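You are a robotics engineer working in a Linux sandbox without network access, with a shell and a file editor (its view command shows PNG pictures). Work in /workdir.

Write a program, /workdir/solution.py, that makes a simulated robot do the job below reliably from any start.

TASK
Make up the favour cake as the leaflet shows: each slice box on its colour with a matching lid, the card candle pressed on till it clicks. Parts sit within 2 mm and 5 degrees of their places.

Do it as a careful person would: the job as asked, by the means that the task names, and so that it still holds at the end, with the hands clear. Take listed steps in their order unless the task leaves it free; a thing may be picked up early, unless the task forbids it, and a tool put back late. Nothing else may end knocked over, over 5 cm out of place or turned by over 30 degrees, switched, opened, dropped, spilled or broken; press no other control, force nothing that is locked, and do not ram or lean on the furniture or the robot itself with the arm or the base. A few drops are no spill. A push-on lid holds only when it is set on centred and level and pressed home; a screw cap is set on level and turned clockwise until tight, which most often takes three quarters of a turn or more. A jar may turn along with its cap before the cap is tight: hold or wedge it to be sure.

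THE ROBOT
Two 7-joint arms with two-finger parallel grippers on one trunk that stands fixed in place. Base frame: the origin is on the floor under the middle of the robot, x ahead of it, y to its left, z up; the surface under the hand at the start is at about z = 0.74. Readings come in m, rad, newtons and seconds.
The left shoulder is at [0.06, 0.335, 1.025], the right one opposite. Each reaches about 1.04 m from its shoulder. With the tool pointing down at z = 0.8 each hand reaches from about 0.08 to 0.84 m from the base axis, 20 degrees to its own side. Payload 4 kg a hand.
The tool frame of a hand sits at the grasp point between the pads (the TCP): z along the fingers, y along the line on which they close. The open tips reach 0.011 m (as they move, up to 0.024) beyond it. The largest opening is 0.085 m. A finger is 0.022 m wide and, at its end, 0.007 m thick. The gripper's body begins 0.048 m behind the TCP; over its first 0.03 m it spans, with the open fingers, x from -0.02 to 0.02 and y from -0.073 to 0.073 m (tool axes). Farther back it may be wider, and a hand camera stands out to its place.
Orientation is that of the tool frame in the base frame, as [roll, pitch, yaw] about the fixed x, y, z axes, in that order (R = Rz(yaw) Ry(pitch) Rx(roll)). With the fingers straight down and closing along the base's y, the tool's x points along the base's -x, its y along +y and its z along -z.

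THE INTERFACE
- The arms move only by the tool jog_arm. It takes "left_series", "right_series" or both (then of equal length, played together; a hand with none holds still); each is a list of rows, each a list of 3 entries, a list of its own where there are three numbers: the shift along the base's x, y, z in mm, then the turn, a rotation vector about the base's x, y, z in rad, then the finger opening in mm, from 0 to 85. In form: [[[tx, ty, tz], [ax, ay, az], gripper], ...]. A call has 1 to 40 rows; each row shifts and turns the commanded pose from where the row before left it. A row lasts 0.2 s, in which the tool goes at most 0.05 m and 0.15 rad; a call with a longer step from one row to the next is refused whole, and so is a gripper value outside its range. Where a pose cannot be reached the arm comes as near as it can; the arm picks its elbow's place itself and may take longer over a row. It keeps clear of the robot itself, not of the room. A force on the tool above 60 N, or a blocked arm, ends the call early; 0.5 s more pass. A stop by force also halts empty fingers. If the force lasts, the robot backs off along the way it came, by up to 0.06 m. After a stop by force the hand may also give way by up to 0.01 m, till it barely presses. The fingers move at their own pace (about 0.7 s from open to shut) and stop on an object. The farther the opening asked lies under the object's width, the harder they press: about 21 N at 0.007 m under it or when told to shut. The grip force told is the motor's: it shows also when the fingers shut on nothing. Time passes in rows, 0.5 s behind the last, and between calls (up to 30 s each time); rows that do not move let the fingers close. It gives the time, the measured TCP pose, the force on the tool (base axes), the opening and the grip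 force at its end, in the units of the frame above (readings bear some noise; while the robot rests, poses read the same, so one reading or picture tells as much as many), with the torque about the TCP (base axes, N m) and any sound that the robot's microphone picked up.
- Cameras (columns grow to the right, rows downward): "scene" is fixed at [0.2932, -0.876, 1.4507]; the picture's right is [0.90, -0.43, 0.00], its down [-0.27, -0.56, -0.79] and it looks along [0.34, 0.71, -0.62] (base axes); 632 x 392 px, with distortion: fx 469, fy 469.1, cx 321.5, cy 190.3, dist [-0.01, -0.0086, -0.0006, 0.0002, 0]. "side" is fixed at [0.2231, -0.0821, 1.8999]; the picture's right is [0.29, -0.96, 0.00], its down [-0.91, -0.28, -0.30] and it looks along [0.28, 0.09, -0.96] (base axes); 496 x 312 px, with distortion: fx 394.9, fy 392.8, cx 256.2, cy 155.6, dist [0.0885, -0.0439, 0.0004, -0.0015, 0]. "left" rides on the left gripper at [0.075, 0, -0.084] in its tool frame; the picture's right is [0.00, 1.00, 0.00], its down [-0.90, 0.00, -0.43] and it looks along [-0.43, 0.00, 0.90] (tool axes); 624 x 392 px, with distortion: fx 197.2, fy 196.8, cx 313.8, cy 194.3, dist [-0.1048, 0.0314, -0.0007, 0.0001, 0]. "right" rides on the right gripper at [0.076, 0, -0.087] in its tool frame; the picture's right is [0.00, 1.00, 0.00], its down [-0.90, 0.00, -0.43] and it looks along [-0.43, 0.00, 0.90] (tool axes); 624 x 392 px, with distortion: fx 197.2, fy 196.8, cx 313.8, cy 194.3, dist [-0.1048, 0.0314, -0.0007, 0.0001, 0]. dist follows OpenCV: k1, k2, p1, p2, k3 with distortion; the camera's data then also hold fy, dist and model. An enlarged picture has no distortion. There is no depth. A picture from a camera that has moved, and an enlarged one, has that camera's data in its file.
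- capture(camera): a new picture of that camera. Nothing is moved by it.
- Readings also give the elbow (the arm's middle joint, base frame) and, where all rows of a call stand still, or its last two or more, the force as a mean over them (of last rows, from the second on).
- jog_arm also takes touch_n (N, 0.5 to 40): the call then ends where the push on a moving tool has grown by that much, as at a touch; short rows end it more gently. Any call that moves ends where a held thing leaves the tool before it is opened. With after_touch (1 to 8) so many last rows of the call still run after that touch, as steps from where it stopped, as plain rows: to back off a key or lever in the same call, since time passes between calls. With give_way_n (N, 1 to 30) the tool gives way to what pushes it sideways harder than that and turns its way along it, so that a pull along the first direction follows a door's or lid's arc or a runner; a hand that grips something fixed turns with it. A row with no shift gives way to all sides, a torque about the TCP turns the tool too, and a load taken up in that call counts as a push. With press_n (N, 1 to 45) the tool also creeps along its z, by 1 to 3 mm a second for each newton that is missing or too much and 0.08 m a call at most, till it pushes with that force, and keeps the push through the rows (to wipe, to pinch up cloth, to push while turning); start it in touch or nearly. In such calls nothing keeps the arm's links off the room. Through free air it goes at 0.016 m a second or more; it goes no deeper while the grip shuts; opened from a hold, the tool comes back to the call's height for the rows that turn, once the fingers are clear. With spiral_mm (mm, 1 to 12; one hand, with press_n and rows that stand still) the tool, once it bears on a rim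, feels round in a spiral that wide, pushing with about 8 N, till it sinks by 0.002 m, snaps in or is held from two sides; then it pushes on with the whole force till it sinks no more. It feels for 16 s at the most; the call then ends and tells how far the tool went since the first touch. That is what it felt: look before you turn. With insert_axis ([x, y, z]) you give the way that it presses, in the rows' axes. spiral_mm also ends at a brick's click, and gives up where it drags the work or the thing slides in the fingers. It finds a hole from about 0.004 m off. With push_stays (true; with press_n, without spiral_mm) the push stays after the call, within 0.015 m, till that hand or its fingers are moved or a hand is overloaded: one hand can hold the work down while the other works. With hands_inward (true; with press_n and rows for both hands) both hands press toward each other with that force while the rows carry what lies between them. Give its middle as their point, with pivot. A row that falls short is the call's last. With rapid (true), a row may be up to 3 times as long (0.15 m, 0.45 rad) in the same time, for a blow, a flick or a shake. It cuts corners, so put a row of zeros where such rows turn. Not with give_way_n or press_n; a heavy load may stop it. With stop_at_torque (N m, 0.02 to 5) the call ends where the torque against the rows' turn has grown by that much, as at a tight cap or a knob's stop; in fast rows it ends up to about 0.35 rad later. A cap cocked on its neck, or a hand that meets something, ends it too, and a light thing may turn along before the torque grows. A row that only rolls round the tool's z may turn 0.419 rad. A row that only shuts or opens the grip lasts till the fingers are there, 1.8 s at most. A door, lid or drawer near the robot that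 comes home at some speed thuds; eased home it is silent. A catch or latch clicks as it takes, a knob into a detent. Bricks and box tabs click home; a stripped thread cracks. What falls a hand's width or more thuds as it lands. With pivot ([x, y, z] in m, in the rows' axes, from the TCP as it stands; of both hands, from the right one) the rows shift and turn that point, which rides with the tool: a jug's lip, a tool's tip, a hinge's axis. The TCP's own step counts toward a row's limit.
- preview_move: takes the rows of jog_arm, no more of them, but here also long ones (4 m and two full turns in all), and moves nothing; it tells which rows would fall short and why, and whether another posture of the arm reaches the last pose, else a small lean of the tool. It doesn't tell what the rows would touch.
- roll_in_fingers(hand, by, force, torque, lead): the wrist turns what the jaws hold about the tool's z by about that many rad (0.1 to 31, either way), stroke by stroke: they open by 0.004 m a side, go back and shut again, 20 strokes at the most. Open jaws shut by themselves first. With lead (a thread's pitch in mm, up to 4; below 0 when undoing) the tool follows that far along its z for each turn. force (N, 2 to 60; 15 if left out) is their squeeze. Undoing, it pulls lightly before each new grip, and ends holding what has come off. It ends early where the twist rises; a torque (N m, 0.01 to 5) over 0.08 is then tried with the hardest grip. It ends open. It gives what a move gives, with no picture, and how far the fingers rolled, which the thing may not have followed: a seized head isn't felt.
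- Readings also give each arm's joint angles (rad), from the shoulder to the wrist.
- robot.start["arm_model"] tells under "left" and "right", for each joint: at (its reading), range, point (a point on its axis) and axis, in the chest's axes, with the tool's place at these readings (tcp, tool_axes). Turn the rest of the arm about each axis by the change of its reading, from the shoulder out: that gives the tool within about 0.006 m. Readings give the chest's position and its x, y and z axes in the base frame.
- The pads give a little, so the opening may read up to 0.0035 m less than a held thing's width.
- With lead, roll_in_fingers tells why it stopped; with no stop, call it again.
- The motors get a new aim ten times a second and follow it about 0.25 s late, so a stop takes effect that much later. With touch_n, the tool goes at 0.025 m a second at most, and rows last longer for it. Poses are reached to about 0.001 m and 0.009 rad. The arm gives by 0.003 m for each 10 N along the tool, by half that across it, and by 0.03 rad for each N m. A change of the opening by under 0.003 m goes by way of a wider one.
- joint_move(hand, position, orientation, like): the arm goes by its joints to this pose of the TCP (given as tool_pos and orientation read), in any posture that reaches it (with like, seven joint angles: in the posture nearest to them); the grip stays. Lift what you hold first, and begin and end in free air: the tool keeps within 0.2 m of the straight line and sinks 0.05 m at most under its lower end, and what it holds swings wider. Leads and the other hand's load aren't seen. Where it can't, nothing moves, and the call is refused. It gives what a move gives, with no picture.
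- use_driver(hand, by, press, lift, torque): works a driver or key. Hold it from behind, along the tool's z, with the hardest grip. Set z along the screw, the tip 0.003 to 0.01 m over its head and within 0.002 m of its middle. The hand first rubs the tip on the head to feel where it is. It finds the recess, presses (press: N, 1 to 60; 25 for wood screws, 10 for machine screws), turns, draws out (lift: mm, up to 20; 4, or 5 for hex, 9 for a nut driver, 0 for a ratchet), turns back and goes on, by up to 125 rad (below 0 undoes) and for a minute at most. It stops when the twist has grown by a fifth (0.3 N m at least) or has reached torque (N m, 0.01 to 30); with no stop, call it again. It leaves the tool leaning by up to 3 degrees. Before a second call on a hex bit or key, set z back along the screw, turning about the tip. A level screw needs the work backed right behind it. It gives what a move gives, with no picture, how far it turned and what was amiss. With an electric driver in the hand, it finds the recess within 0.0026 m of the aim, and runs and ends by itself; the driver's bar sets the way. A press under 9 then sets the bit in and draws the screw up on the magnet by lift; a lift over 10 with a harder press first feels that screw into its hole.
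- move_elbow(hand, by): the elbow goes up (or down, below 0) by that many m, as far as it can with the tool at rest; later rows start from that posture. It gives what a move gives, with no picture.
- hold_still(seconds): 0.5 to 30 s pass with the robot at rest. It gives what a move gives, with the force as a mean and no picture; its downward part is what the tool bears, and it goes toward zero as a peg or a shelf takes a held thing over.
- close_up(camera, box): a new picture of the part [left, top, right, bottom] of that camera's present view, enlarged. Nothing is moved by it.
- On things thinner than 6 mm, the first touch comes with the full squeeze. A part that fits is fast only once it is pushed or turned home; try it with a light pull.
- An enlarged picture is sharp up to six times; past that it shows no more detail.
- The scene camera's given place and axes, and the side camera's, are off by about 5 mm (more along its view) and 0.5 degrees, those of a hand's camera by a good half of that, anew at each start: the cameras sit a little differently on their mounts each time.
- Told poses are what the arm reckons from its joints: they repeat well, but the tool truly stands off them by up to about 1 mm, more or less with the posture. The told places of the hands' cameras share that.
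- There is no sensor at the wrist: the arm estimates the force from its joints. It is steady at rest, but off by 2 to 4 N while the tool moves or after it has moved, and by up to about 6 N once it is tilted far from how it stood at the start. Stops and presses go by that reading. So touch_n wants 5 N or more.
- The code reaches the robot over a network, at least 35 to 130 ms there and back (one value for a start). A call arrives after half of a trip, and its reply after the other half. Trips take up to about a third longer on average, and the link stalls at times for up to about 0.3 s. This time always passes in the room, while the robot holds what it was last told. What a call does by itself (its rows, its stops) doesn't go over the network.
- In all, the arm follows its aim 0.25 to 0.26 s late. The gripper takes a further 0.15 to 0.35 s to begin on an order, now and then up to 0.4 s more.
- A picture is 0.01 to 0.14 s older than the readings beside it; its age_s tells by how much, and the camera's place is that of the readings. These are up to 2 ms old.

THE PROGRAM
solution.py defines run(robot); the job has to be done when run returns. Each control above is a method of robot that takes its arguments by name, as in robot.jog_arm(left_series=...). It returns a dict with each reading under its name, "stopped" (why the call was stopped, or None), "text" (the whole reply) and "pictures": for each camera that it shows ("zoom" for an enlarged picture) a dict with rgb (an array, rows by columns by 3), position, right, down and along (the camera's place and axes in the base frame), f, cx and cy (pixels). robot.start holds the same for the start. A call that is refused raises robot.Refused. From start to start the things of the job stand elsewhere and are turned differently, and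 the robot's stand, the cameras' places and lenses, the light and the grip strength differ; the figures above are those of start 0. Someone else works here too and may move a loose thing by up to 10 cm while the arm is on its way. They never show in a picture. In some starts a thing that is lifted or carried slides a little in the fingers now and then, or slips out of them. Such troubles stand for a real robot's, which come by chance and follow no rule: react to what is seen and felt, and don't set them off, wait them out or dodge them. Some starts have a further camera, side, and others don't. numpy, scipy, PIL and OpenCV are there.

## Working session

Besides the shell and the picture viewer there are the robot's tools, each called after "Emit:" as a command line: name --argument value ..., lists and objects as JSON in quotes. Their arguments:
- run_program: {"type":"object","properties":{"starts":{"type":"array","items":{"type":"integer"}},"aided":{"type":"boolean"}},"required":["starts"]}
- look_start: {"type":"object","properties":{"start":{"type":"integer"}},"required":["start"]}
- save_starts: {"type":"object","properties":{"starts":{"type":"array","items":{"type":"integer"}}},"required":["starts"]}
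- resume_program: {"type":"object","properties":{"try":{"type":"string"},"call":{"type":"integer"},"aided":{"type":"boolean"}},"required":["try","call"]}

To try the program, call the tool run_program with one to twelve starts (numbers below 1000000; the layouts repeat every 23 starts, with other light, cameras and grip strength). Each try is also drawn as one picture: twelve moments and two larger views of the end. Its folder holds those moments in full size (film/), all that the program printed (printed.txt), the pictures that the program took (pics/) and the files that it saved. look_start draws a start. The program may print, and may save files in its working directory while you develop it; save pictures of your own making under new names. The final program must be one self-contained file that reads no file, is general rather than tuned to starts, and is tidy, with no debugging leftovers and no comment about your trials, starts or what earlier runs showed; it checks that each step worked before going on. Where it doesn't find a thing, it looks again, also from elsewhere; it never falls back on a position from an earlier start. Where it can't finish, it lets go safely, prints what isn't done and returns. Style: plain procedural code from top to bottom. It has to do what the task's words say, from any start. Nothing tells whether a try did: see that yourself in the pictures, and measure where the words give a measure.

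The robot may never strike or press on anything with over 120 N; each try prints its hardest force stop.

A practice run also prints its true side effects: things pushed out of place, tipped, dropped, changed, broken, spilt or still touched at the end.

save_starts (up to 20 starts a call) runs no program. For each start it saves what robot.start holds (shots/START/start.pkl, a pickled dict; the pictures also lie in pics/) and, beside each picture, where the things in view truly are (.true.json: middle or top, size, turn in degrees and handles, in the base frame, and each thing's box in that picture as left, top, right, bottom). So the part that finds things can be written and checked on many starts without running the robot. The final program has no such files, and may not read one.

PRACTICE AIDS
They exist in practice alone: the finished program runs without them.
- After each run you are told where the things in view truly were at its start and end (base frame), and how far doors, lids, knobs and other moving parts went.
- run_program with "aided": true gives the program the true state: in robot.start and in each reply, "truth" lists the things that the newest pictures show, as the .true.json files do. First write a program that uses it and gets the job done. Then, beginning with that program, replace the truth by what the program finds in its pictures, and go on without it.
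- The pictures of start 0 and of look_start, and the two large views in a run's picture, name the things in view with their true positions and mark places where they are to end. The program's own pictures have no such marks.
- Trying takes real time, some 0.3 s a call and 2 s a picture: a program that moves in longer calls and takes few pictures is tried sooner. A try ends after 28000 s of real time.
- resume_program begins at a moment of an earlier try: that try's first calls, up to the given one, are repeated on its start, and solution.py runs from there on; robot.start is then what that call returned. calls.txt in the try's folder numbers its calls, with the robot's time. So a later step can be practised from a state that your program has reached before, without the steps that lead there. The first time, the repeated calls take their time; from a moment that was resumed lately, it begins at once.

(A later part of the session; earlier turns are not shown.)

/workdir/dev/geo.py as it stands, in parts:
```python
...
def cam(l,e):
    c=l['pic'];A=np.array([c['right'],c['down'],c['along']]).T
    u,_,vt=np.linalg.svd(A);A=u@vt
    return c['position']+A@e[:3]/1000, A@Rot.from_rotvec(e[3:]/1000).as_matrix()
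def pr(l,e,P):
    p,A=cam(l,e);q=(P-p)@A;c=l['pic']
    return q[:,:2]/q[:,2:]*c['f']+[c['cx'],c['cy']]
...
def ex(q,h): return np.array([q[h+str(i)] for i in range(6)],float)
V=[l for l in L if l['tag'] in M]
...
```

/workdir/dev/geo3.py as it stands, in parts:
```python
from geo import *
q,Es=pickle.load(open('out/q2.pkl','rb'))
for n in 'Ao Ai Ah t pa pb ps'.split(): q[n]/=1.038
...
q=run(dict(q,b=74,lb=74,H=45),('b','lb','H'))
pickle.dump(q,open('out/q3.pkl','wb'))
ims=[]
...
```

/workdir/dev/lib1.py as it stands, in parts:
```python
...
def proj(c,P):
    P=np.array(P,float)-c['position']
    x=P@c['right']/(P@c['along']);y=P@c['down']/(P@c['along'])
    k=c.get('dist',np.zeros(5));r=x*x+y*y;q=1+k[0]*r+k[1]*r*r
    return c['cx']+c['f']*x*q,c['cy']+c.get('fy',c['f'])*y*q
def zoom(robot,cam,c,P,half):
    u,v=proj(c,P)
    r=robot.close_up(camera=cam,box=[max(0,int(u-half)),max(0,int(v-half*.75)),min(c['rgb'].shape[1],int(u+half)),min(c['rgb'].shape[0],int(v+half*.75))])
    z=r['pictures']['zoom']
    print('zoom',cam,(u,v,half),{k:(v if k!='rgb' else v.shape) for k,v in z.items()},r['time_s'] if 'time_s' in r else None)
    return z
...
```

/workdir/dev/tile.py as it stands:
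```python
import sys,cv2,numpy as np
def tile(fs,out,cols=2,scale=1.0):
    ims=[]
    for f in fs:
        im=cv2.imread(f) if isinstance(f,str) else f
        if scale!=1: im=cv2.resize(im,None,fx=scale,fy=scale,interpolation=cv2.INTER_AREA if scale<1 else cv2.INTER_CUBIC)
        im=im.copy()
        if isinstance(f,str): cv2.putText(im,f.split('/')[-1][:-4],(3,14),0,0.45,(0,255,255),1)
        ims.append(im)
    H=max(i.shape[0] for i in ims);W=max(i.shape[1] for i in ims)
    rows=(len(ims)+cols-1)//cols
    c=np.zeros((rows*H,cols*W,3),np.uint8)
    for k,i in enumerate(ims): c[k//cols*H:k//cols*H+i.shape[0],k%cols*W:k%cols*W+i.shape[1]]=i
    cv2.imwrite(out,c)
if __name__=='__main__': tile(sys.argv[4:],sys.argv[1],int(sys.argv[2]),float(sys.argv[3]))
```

```bash
cd /workdir; cat runs/006_start0/printed.txt | cut -c1-420; F=(runs/006_start0/pics/*zoom*.png); python3 dev/tile.py out/a.png 4 0.53 ${F[@]}
```

```text
[0.56044542 0.21577243 0.        ]
above 5.7 [0.5597, 0.2151, 0.8398] [3.138, 0.004, -0.615] [0.6, -0.2, -0.3] 0.0237 0.0 None []
still 6.5 [0.5598, 0.2152, 0.8402] [3.14, 0.004, -0.616] [0.4, -0.5, 0.2] 0.0237 0.1 None []
still 7.2 [0.5598, 0.2152, 0.8402] [3.14, 0.004, -0.616] [0.4, -0.7, 0.5] 0.0237 0.1 None []
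still 8.0 [0.5598, 0.2152, 0.8401] [3.14, 0.004, -0.616] [0.6, -0.3, -0.1] 0.0237 0.0 None []
[0.5, 0, 0] 8.7 [0.5598, 0.2152, 0.8402] [3.14, 0.004, -0.616] [0.8, 0.0, -0.1] 0.0237 0.0 None []
[0.5, 0, 0] 9.5 [0.5606, 0.2144, 0.8403] [3.14, 0.004, -0.616] [1.1, 0.2, -0.5] 0.0237 0.1 None []
[-0.5, 0, 0] 10.2 [0.5604, 0.2145, 0.8402] [3.14, 0.004, -0.616] [1.3, 0.1, -0.6] 0.0237 0.1 None []
[-0.5, 0, 0] 11.0 [0.5596, 0.2151, 0.8402] [3.14, 0.004, -0.616] [1.6, 0.3, -0.4] 0.0237 0.1 None []
[0, 0.5, 0] 11.7 [0.5596, 0.215, 0.8403] [3.14, 0.004, -0.616] [1.6, 0.6, -0.5] 0.0237 0.1 None []
[0, -0.5, 0] 12.5 [0.5596, 0.215, 0.8402] [3.14, 0.004, -0.616] [1.5, 1.0, -0.7] 0.0237 0.1 None []
down 15.1 [0.5595, 0.2147, 0.7892] [3.138, 0.004, -0.616] [0.1, 0.1, -0.5] 0.0237 0.0 None []
shut 16.5 [0.5597, 0.2146, 0.7895] [3.14, 0.004, -0.616] [0.3, -0.9, -1.0] 0.0023 15.4 None []
up 17.7 [0.5593, 0.2143, 0.8246] [3.138, 0.002, -0.616] [0.7, 1.5, -1.8] 0.0023 15.8 None []
hover 21.6 [0.542, -0.0186, 0.8241] [-3.14, -0.004, 1.569] [0.8, 0.7, -2.3] 0.0023 15.7 None []
still 22.4 [0.5417, -0.0186, 0.825] [-3.14, 0.0, 1.573] [0.6, -0.5, -2.8] 0.0023 15.3 None []
down 24.8 [0.5421, -0.0193, 0.7958] [-3.14, 0.0, 1.576] [0.6, -0.1, -0.2] 0.0023 15.9 stopped in row 8 (left hand): the force on the tool changed by as much as was asked; the commanded pose now lies on the row's line, as far along as the tool got ["stopped in row 8 (left hand): the force on the tool changed by as much as was asked; the commanded pose now lies on the row's line, as far along as the tool got"]
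still 25.8 [0.5421, -0.0193, 0.7958] [-3.14, 0.0, 1.576] [0.7, -0.4, -0.5] 0.0023 15.4 None []
open 27.4 [0.5421, -0.0193, 0.7958] [-3.14, 0.0, 1.576] [1.1, 0.6, -1.1] 0.016 0.2 None []
up 28.5 [0.5416, -0.0187, 0.8464] [3.142, 0.0, 1.576] [0.9, -0.9, -1.3] 0.016 0.1 None []
above 36.6 [0.5562, -0.2548, 0.8193] [3.141, 0.005, 0.12] [-1.6, -0.3, -0.6] 0.0341 0.0 None []
down 38.9 [0.5562, -0.2549, 0.7776] [3.141, 0.004, 0.122] [1.5, 0.2, -1.2] 0.0335 0.1 None []
shut 40.3 [0.556, -0.2548, 0.7776] [-3.141, 0.004, 0.124] [0.9, -0.7, -0.7] 0.0137 20.5 None []
up 41.4 [0.5558, -0.2548, 0.8396] [-3.141, 0.005, 0.122] [-1.3, 0.1, -2.6] 0.0137 20.6 None []
hover 46.6 [0.5645, -0.0197, 0.8398] [3.14, -0.007, 3.138] [-0.1, 0.7, -0.9] 0.0137 20.3 None []
still 47.3 [0.565, -0.0199, 0.8395] [3.14, -0.007, 3.136] [-0.4, 0.2, -0.5] 0.0137 21.1 None []
down 49.6 [0.5644, -0.0199, 0.821] [3.138, -0.007, 3.136] [-0.4, 0.4, 1.9] 0.0137 21.1 stopped in row 8 (right hand): the force on the tool changed by as much as was asked; the commanded pose now lies on the row's line, as far along as the tool got ["stopped in row 8 (right hand): the force on the tool changed by as much as was asked; the commanded pose now lies on the row's line, as far along as the tool got"]
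still 50.6 [0.5645, -0.0199, 0.8212] [3.138, -0.007, 3.136] [-1.5, 0.4, 1.4] 0.0137 20.8 None []
open 51.8 [0.5645, -0.0196, 0.82] [3.138, -0.007, -3.138] [-1.0, -0.1, -1.2] 0.0304 0.0 None []
up 53.7 [0.5656, -0.0194, 0.9199] [3.138, -0.007, -3.138] [-1.2, 0.0, -0.6] 0.0304 0.0 None []
v 55.5 [0.5996, -0.0, 0.9199] [-3.141, -0.096, -2.621] [-1.2, 1.4, -2.2] 0.0852 0.1 None []
v 57.5 [0.6264, 0.0126, 0.918] [-3.138, -0.142, -2.622] [-1.0, 0.1, -1.4] 0.0601 0.0 None ['right hand out of reach, approached as far as the arm can: row 1 (row 1: joint 7 at its end (1 is at the shoulder); short by 0.005 m and 0.0 rad)']
still 58.2 [0.6264, 0.0124, 0.9176] [-3.138, -0.142, -2.623] [-0.9, 0.2, -1.0] 0.0601 0.1 None []
down 62.4 [0.6256, 0.0132, 0.8489] [-3.138, -0.143, -2.621] [-0.8, -0.2, -1.9] 0.0601 0.0 None []
shut 64.2 [0.6263, 0.0129, 0.8491] [-3.138, -0.141, -2.621] [-1.3, -0.1, -1.5] 0.0 17.0 None []
up 65.6 [0.6264, 0.0124, 0.8539] [-3.138, -0.141, -2.621] [-1.4, -1.2, -1.9] 0.0 17.3 None []
up 66.9 [0.6267, 0.0129, 0.8586] [-3.138, -0.141, -2.621] [-2.2, -0.6, -2.0] 0.0 16.9 None []
up 68.3 [0.6269, 0.0127, 0.8633] [-3.138, -0.141, -2.621] [-0.8, 0.3, -2.9] 0.0 17.2 None []
up 72.0 [0.6254, 0.0128, 0.9237] [-3.14, -0.145, -2.632] [0.0, 0.4, -1.1] 0.0 17.0 None []
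hover 73.4 [0.6165, -0.0205, 0.9068] [-3.138, -0.14, -2.62] [-0.4, 0.6, -1.5] 0.0 16.8 None []
down 75.9 [0.6161, -0.0205, 0.8597] [-3.138, -0.14, -2.62] [-0.9, 0.6, -1.5] 0.0 16.8 None []
down 78.1 [0.6155, -0.0197, 0.8368] [-3.138, -0.14, -2.62] [-0.6, 0.2, -1.0] 0.0 17.1 None []
press 97.9 [0.6156, -0.015, 0.7904] [3.142, -0.141, -2.621] [-3.5, -0.3, 6.8] 0.0 17.3 None ['the right tool went since the first touch: [-0.0004, 0.0051, -0.0014]']
open 99.7 [0.6155, -0.0148, 0.7906] [-3.138, -0.143, -2.621] [-0.9, 0.8, -1.1] 0.0501 0.1 None []
up 100.9 [0.616, -0.0171, 0.8549] [-3.14, -0.143, -2.623] [-0.6, 0.2, -2.3] 0.0501 0.0 None []
                                                                                                                                                                                                                                                                                                                                                                                                                                    
```

View /workdir/out/a.png

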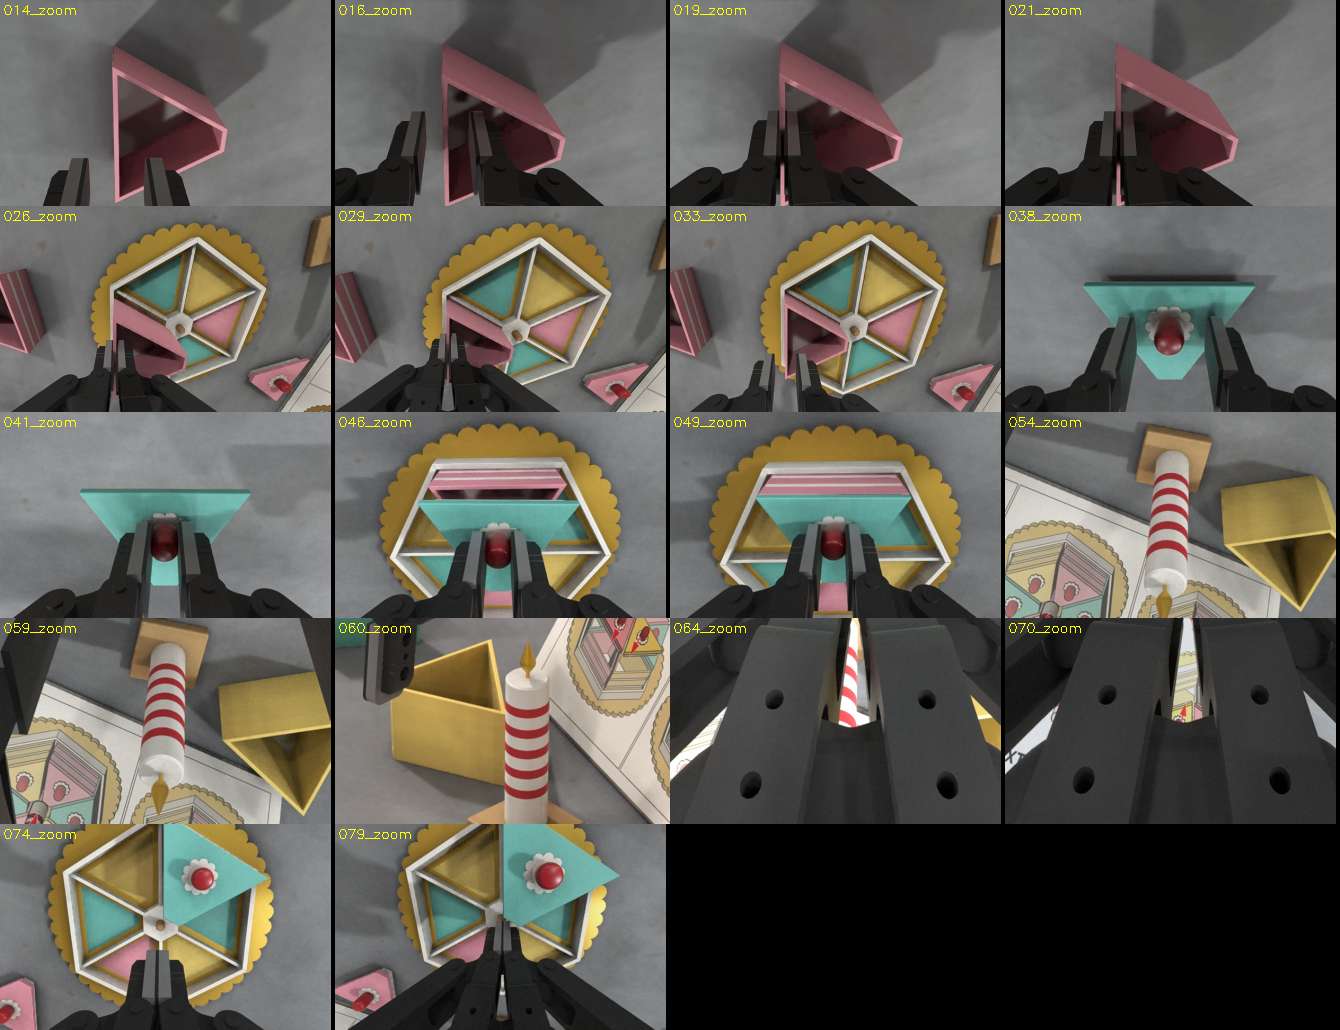

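```bash
cd /workdir
cat > dev/kin.py <<'E'
from lib0 import *
import glob,json
def fk(m,q):
    R=np.eye(3);t=np.zeros(3);P=[];A=[]
    for a,p,d in zip(m['axis'],m['point'],np.array(q)-m['at']):
        P.append(R@p+t);A.append(R@a)
        r=Rot.from_rotvec(np.array(a)*d).as_matrix();t=t+R@(p-r@p);R=R@r
    return np.array(P),np.array(A),R@m['tcp']+t,R@np.array(m['tool_axes']).T
st=pickle.load(open('shots/0/start.pkl','rb'))
for run in ('005','006'):
  last=None
  for l in [dict(cam='left',s=st),dict(cam='right',s=st)]+pickle.load(open(f'runs/{run}_start0/log.pkl','rb')):
    h=l['cam']
    if h=='scene':continue
    q=l['s'][h+'_joint angles'];P,A,p,R=fk(st['arm_model'][h],q)
    if last is not None and abs(np.array(q)-last).max()<.2: continue
    last=q
    S=np.array([.06,.33*(1 if h=='left' else -1),0]);W=p-.3095*R[:,2];n=(W-S)/np.linalg.norm(W-S);up=np.array([0,0,1])-n[2]*n;up/=np.linalg.norm(up);lf=np.cross(up,n)
    sw=np.degrees(np.arctan2((P[3]-S)@lf,(P[3]-S)@up))
    f=(P[5]-P[4]);f/=np.linalg.norm(f)
    print(h,'sw',round(sw),'d',round(np.linalg.norm(W-S),3),'q4',q[3],'q6',q[5],round(np.arccos(f@R[:,2]),2),'q7',q[6],round(np.arctan2(f@R[:,1],f@R[:,0]),2),'tcp',p.round(2))
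for s in range(23):
    th={}
    for f in glob.glob(f'shots/{s}/pics/*.true.json'):
        for t in json.load(open(f))['things']: th[(t['name'],tuple(t['centre']))]=t
    o=[]
    for k,sy in (('box',.33),('lid',-.33),('candle',.33),('candle',-.33)):
        c=np.array([t['centre'] for t in th.values() if k in t['name']])
        o.append(f"{k} x{c[:,0].min():.2f}-{c[:,0].max():.2f} y{c[:,1].min():.2f}..{c[:,1].max():.2f} "*(k!='candle')+f"d{np.hypot(c[:,0]-.06,c[:,1]-sy).max():.3f}")
    d=pickle.load(open(f'shots/{s}/start.pkl','rb'))
    print(s,*o,d['left_joint angles'][5:],d['right_joint angles'][5:])
E
python3 dev/kin.py
```

```text
left sw 21 d 0.559 q4 1.417 q6 1.293 1.29 q7 2.545 -2.54 tcp [ 0.52  0.17 -0.03]
right sw -50 d 0.515 q4 1.585 q6 1.501 1.5 q7 2.374 2.37 tcp [ 0.46 -0.29  0.01]
left sw 30 d 0.706 q4 0.559 q6 1.557 1.56 q7 2.454 -2.45 tcp [ 0.64 -0.02 -0.11]
left sw 84 d 0.7 q4 0.604 q6 1.773 1.77 q7 3.054 -3.05 tcp [ 0.63 -0.03 -0.12]
left sw 96 d 0.699 q4 0.607 q6 1.843 1.84 q7 3.06 -3.06 tcp [ 0.63 -0.03 -0.12]
left sw 88 d 0.662 q4 0.881 q6 1.773 1.77 q7 0.288 -0.29 tcp [ 0.61  0.01 -0.12]
left sw 93 d 0.735 q4 0.026 q6 1.979 1.98 q7 -0.161 0.16 tcp [ 0.62 -0.01 -0.12]
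left sw 81 d 0.735 q4 0.04 q6 1.89 1.89 q7 -1.634 1.64 tcp [ 0.62 -0.06 -0.13]
left sw -27 d 0.586 q4 1.332 q6 0.833 0.83 q7 -3.058 3.06 tcp [ 0.61 -0.02 -0.16]
left sw -32 d 0.558 q4 1.456 q6 1.152 1.15 q7 -2.93 2.93 tcp [ 0.58  0.19 -0.15]
left sw -23 d 0.592 q4 1.299 q6 1.216 1.22 q7 -1.986 1.99 tcp [ 0.55  0.13 -0.16]
left sw 2 d 0.606 q4 1.216 q6 1.398 1.4 q7 -0.321 0.32 tcp [ 0.54  0.19 -0.14]
left sw 11 d 0.572 q4 1.37 q6 1.26 1.26 q7 0.712 -0.71 tcp [ 0.54  0.19 -0.14]
left sw 0 d 0.497 q4 1.679 q6 0.901 0.9 q7 -0.428 0.43 tcp [ 0.51  0.19 -0.15]
left sw -5 d 0.494 q4 1.698 q6 0.935 0.93 q7 -1.211 1.21 tcp [ 0.54  0.2  -0.14]
left sw -23 d 0.402 q4 2.039 q6 0.419 0.42 q7 -2.766 2.77 tcp [ 0.53  0.19 -0.14]
right sw -56 d 0.685 q4 0.726 q6 1.588 1.59 q7 2.314 2.31 tcp [ 0.64 -0.02 -0.11]
right sw -43 d 0.652 q4 0.948 q6 1.428 1.43 q7 0.806 0.8 tcp [ 0.62 -0.05 -0.13]
right sw -21 d 0.556 q4 1.428 q6 0.958 0.96 q7 -0.829 -0.83 tcp [ 0.56 -0.03 -0.12]
right sw -12 d 0.672 q4 0.84 q6 1.37 1.37 q7 -1.986 -1.99 tcp [ 0.61  0.01 -0.12]
right sw 71 d 0.735 q4 0.038 q6 2.046 2.05 q7 -0.634 -0.64 tcp [ 0.63 -0.01 -0.12]
right sw 62 d 0.608 q4 1.239 q6 1.623 1.62 q7 2.021 2.02 tcp [ 0.62 -0.09 -0.14]
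right sw 38 d 0.573 q4 1.395 q6 0.888 0.89 q7 3.058 3.06 tcp [ 0.61 -0.02 -0.16]
right sw 2 d 0.55 q4 1.471 q6 0.963 0.96 q7 3.061 3.06 tcp [ 0.59 -0.26 -0.17]
right sw 5 d 0.522 q4 1.588 q6 0.991 0.99 q7 2.126 2.12 tcp [ 0.56 -0.32 -0.18]
right sw 31 d 0.703 q4 0.618 q6 2.0 2.0 q7 0.208 0.21 tcp [ 0.58 -0.25 -0.17]
right sw 37 d 0.525 q4 1.593 q6 1.33 1.33 q7 -0.668 -0.67 tcp [ 0.55 -0.25 -0.16]
right sw 25 d 0.479 q4 1.768 q6 0.929 0.93 q7 0.49 0.49 tcp [ 0.51 -0.26 -0.17]
right sw 27 d 0.57 q4 1.398 q6 1.185 1.19 q7 1.119 1.12 tcp [ 0.55 -0.22 -0.17]
right sw -6 d 0.394 q4 2.039 q6 0.295 0.3 q7 2.403 2.4 tcp [ 0.55 -0.26 -0.16]
left sw 21 d 0.559 q4 1.417 q6 1.293 1.29 q7 2.545 -2.54 tcp [ 0.52  0.17 -0.03]
right sw -50 d 0.515 q4 1.585 q6 1.501 1.5 q7 2.374 2.37 tcp [ 0.46 -0.29  0.01]
left sw 0 d 0.529 q4 1.559 q6 0.894 0.89 q7 0.424 -0.42 tcp [ 0.56  0.22 -0.18]
left sw -27 d 0.605 q4 1.239 q6 1.131 1.13 q7 -1.843 1.85 tcp [ 0.54 -0.02 -0.2 ]
right sw -17 d 0.507 q4 1.632 q6 0.766 0.77 q7 -0.347 -0.35 tcp [ 0.56 -0.25 -0.25]
right sw -53 d 0.607 q4 1.19 q6 1.323 1.32 q7 2.044 2.04 tcp [ 0.56 -0.02 -0.19]
right sw -59 d 0.693 q4 0.667 q6 1.726 1.73 q7 2.782 2.78 tcp [ 0.6 -0.  -0.1]
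right sw -65 d 0.733 q4 0.129 q6 1.932 1.93 q7 3.044 3.04 tcp [ 0.63  0.01 -0.11]
right sw -62 d 0.717 q4 0.421 q6 1.752 1.75 q7 2.899 2.9 tcp [ 0.63  0.01 -0.18]
right sw -109 d 0.735 q4 0.023 q6 1.99 1.99 q7 3.068 3.07 tcp [ 0.63  0.01 -0.1 ]
right sw -90 d 0.694 q4 0.653 q6 1.873 1.87 q7 2.744 2.74 tcp [ 0.62 -0.02 -0.17]
0 box x0.40-0.75 y0.00..0.34 d0.711 lid x0.35-0.82 y-0.40..-0.11 d0.763 d0.742 d0.804 [1.293, 2.545] [1.501, 2.374]
1 box x0.39-0.81 y-0.03..0.38 d0.748 lid x0.39-0.81 y-0.38..-0.21 d0.756 d0.778 d0.761 [1.29, 2.529] [1.417, 2.429]
2 box x0.39-0.77 y0.04..0.31 d0.712 lid x0.41-0.80 y-0.40..-0.07 d0.740 d0.696 d0.827 [1.403, 2.684] [1.267, 2.47]
3 box x0.38-0.74 y0.03..0.43 d0.684 lid x0.39-0.72 y-0.38..-0.10 d0.691 d0.720 d0.823 [1.408, 2.681] [1.26, 2.456]
4 box x0.42-0.78 y-0.03..0.33 d0.752 lid x0.48-0.85 y-0.52..-0.24 d0.787 d0.818 d0.824 [1.471, 2.464] [1.391, -2.717]
5 box x0.33-0.82 y0.00..0.29 d0.782 lid x0.45-0.82 y-0.45..-0.26 d0.766 d0.683 d0.775 [1.426, 2.461] [1.292, 2.519]
6 box x0.51-0.93 y-0.03..0.31 d0.874 lid x0.48-0.86 y-0.39..-0.21 d0.805 d0.786 d0.856 [1.431, 2.59] [1.461, -2.642]
7 box x0.47-0.79 y0.15..0.52 d0.738 lid x0.41-0.77 y-0.32..0.03 d0.724 d0.767 d0.905 [1.412, 2.618] [1.328, 2.417]
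8 box x0.36-0.84 y0.06..0.47 d0.777 lid x0.44-0.80 y-0.36..-0.07 d0.738 d0.732 d0.855 [1.396, -2.527] [1.216, 2.391]
9 box x0.34-0.86 y0.22..0.52 d0.803 lid x0.34-0.90 y-0.26..0.06 d0.843 d0.710 d0.858 [1.388, 2.559] [1.356, 2.463]
10 box x0.34-0.80 y0.05..0.40 d0.740 lid x0.45-0.74 y-0.35..-0.15 d0.703 d0.739 d0.800 [1.445, 2.33] [1.426, 2.529]
11 box x0.41-0.76 y-0.04..0.31 d0.702 lid x0.45-0.86 y-0.47..-0.23 d0.799 d0.767 d0.850 [1.374, 2.487] [1.56, 2.471]
12 box x0.49-0.76 y-0.04..0.42 d0.712 lid x0.48-0.78 y-0.37..-0.13 d0.730 d0.825 d0.842 [1.307, 2.578] [1.257, 2.475]
13 box x0.39-0.86 y0.19..0.38 d0.802 lid x0.47-0.74 y-0.36..-0.04 d0.736 d0.728 d0.776 [1.253, 2.618] [1.26, 2.489]
14 box x0.45-0.73 y0.02..0.35 d0.673 lid x0.45-0.80 y-0.46..-0.26 d0.739 d0.788 d0.749 [1.422, 2.534] [1.445, 2.429]
15 box x0.44-0.93 y-0.01..0.33 d0.871 lid x0.52-0.93 y-0.52..-0.27 d0.868 d0.823 d0.814 [1.426, 2.522] [1.522, 2.423]
16 box x0.42-0.89 y0.12..0.41 d0.826 lid x0.47-0.93 y-0.30..0.03 d0.869 d0.630 d0.798 [1.325, 2.639] [1.29, 2.473]
17 box x0.58-0.95 y0.17..0.41 d0.891 lid x0.48-0.95 y-0.45..-0.20 d0.887 d0.825 d0.858 [1.271, 2.564] [1.386, 2.536]
18 box x0.36-0.74 y0.18..0.51 d0.703 lid x0.38-0.87 y-0.26..0.04 d0.819 d0.747 d0.804 [1.47, 2.749] [1.395, 2.435]
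19 box x0.45-0.84 y0.08..0.27 d0.780 lid x0.52-0.78 y-0.51..-0.22 d0.726 d0.865 d0.804 [1.433, 2.496] [1.468, 2.34]
20 box x0.49-0.82 y0.12..0.34 d0.766 lid x0.45-0.84 y-0.55..-0.15 d0.793 d0.762 d0.781 [1.367, 2.578] [1.473, 2.473]
21 box x0.32-0.82 y0.12..0.40 d0.758 lid x0.39-0.79 y-0.40..0.01 d0.728 d0.733 d0.831 [1.29, 2.475] [1.539, 2.459]
22 box x0.48-0.90 y0.04..0.34 d0.844 lid x0.57-0.84 y-0.48..-0.26 d0.787 d0.884 d0.828 [1.417, 2.597] [1.59, 2.513]
```

```bash
cd /workdir
cat > dev/geo4.py <<'E'
from geo import *
import json
q=pickle.load(open('out/q3.pkl','rb'));q2,Es=pickle.load(open('out/q2.pkl','rb'))
L6=pickle.load(open('runs/006_start0/log.pkl','rb'))
def rect(l,e,o,a,b,ra,rb,k=8):
    A,B=np.meshgrid(np.arange(ra[0],ra[1],1/k),np.arange(rb[1],rb[0],-1/k))
    P=(np.array(o)+A.reshape(-1,1)*a+B.reshape(-1,1)*b)/1000
    u=pr(l,e,P).reshape(*A.shape,2).astype(np.float32)
    im=cv2.remap(l['pic']['rgb'][...,::-1].copy(),u[...,0],u[...,1],cv2.INTER_CUBIC)
    for v in range(int(np.ceil(rb[0]/5))*5,rb[1],5):
        y=int((rb[1]-v)*k);cv2.line(im,(0,y),(10,y),(0,255,255));cv2.putText(im,str(v),(12,y+4),0,.35,(0,255,255));cv2.circle(im,(int(-ra[0]*k),y),1,(255,0,0),-1)
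    for v in range(int(np.ceil(ra[0]/5))*5,ra[1],5):
        x=int((v-ra[0])*k);cv2.line(im,(x,0),(x,10),(0,255,255));cv2.putText(im,str(v),(x-8,22),0,.35,(0,255,255))
    return im
ims=[]
C=[l for l in L6 if l['tag']=='candle']
for l in (C[0],C[2]):
    e=ex(q,'right') if l['cam']=='right' else np.zeros(6)
    d=l['pic']['position']*1000-[756,72,0];d[2]=0;d/=np.linalg.norm(d)
    ims.append(rect(l,e,np.array([756,72,748])+11*d,np.cross([0,0,1],d),np.array([0,0,1]),(-22,22),(-20,125),6))
# box back wall
i=12;R=Rot.from_euler('z',q2['boxa'],degrees=True).as_matrix()
a=rect(V[i],Es[i],np.array([q2['boxx'],q2['boxy'],740])+29*R[:,0],R[:,1],R[:,2],(-5,45),(-5,50),6)
R=Rot.from_euler('z',q2['lida'],degrees=True).as_matrix();o=np.array([q2['lidx'],q2['lidy'],740])
b=rect(V[22],Es[22],o+[0,0,12.3],R[:,0],R[:,1],(-15,35),(-20,20),6)
d=cam(V[26],Es[26])[0]*1000-o-5*R[:,0];d[2]=0;d/=np.linalg.norm(d)
c=rect(V[23],Es[23],o,R[:,0],R[:,1],(-5,45),(-5,45),6)
ims.append(np.vstack([a,b,c]))
# leaflet + hand
st=pickle.load(open('shots/5/start.pkl','rb'));c=st['pictures']['scene'];im=cv2.resize(c['rgb'][...,::-1],None,fx=2,fy=2)
for y in(-.21,.21):
    for x,z in((-.0965,.74),(.0965,.74),(.04,1.005),(.0965,1.005)):
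        u=proj(c,[.891+x,-.115+y,z]);cv2.circle(im,(int(u[0]*2),int(u[1]*2)),3,(255,0,0),-1)
u=proj(c,[.599,-.051,.768]);cv2.circle(im,(int(u[0]*2),int(u[1]*2)),3,(255,0,0),-1)
im=im[100:600,100:600];ims.append(np.vstack([im,np.zeros((370,500,3),np.uint8)]))
cv2.imwrite('out/a.png',np.hstack(ims))
E
python3 dev/geo4.py
```

```text
(no output)
```

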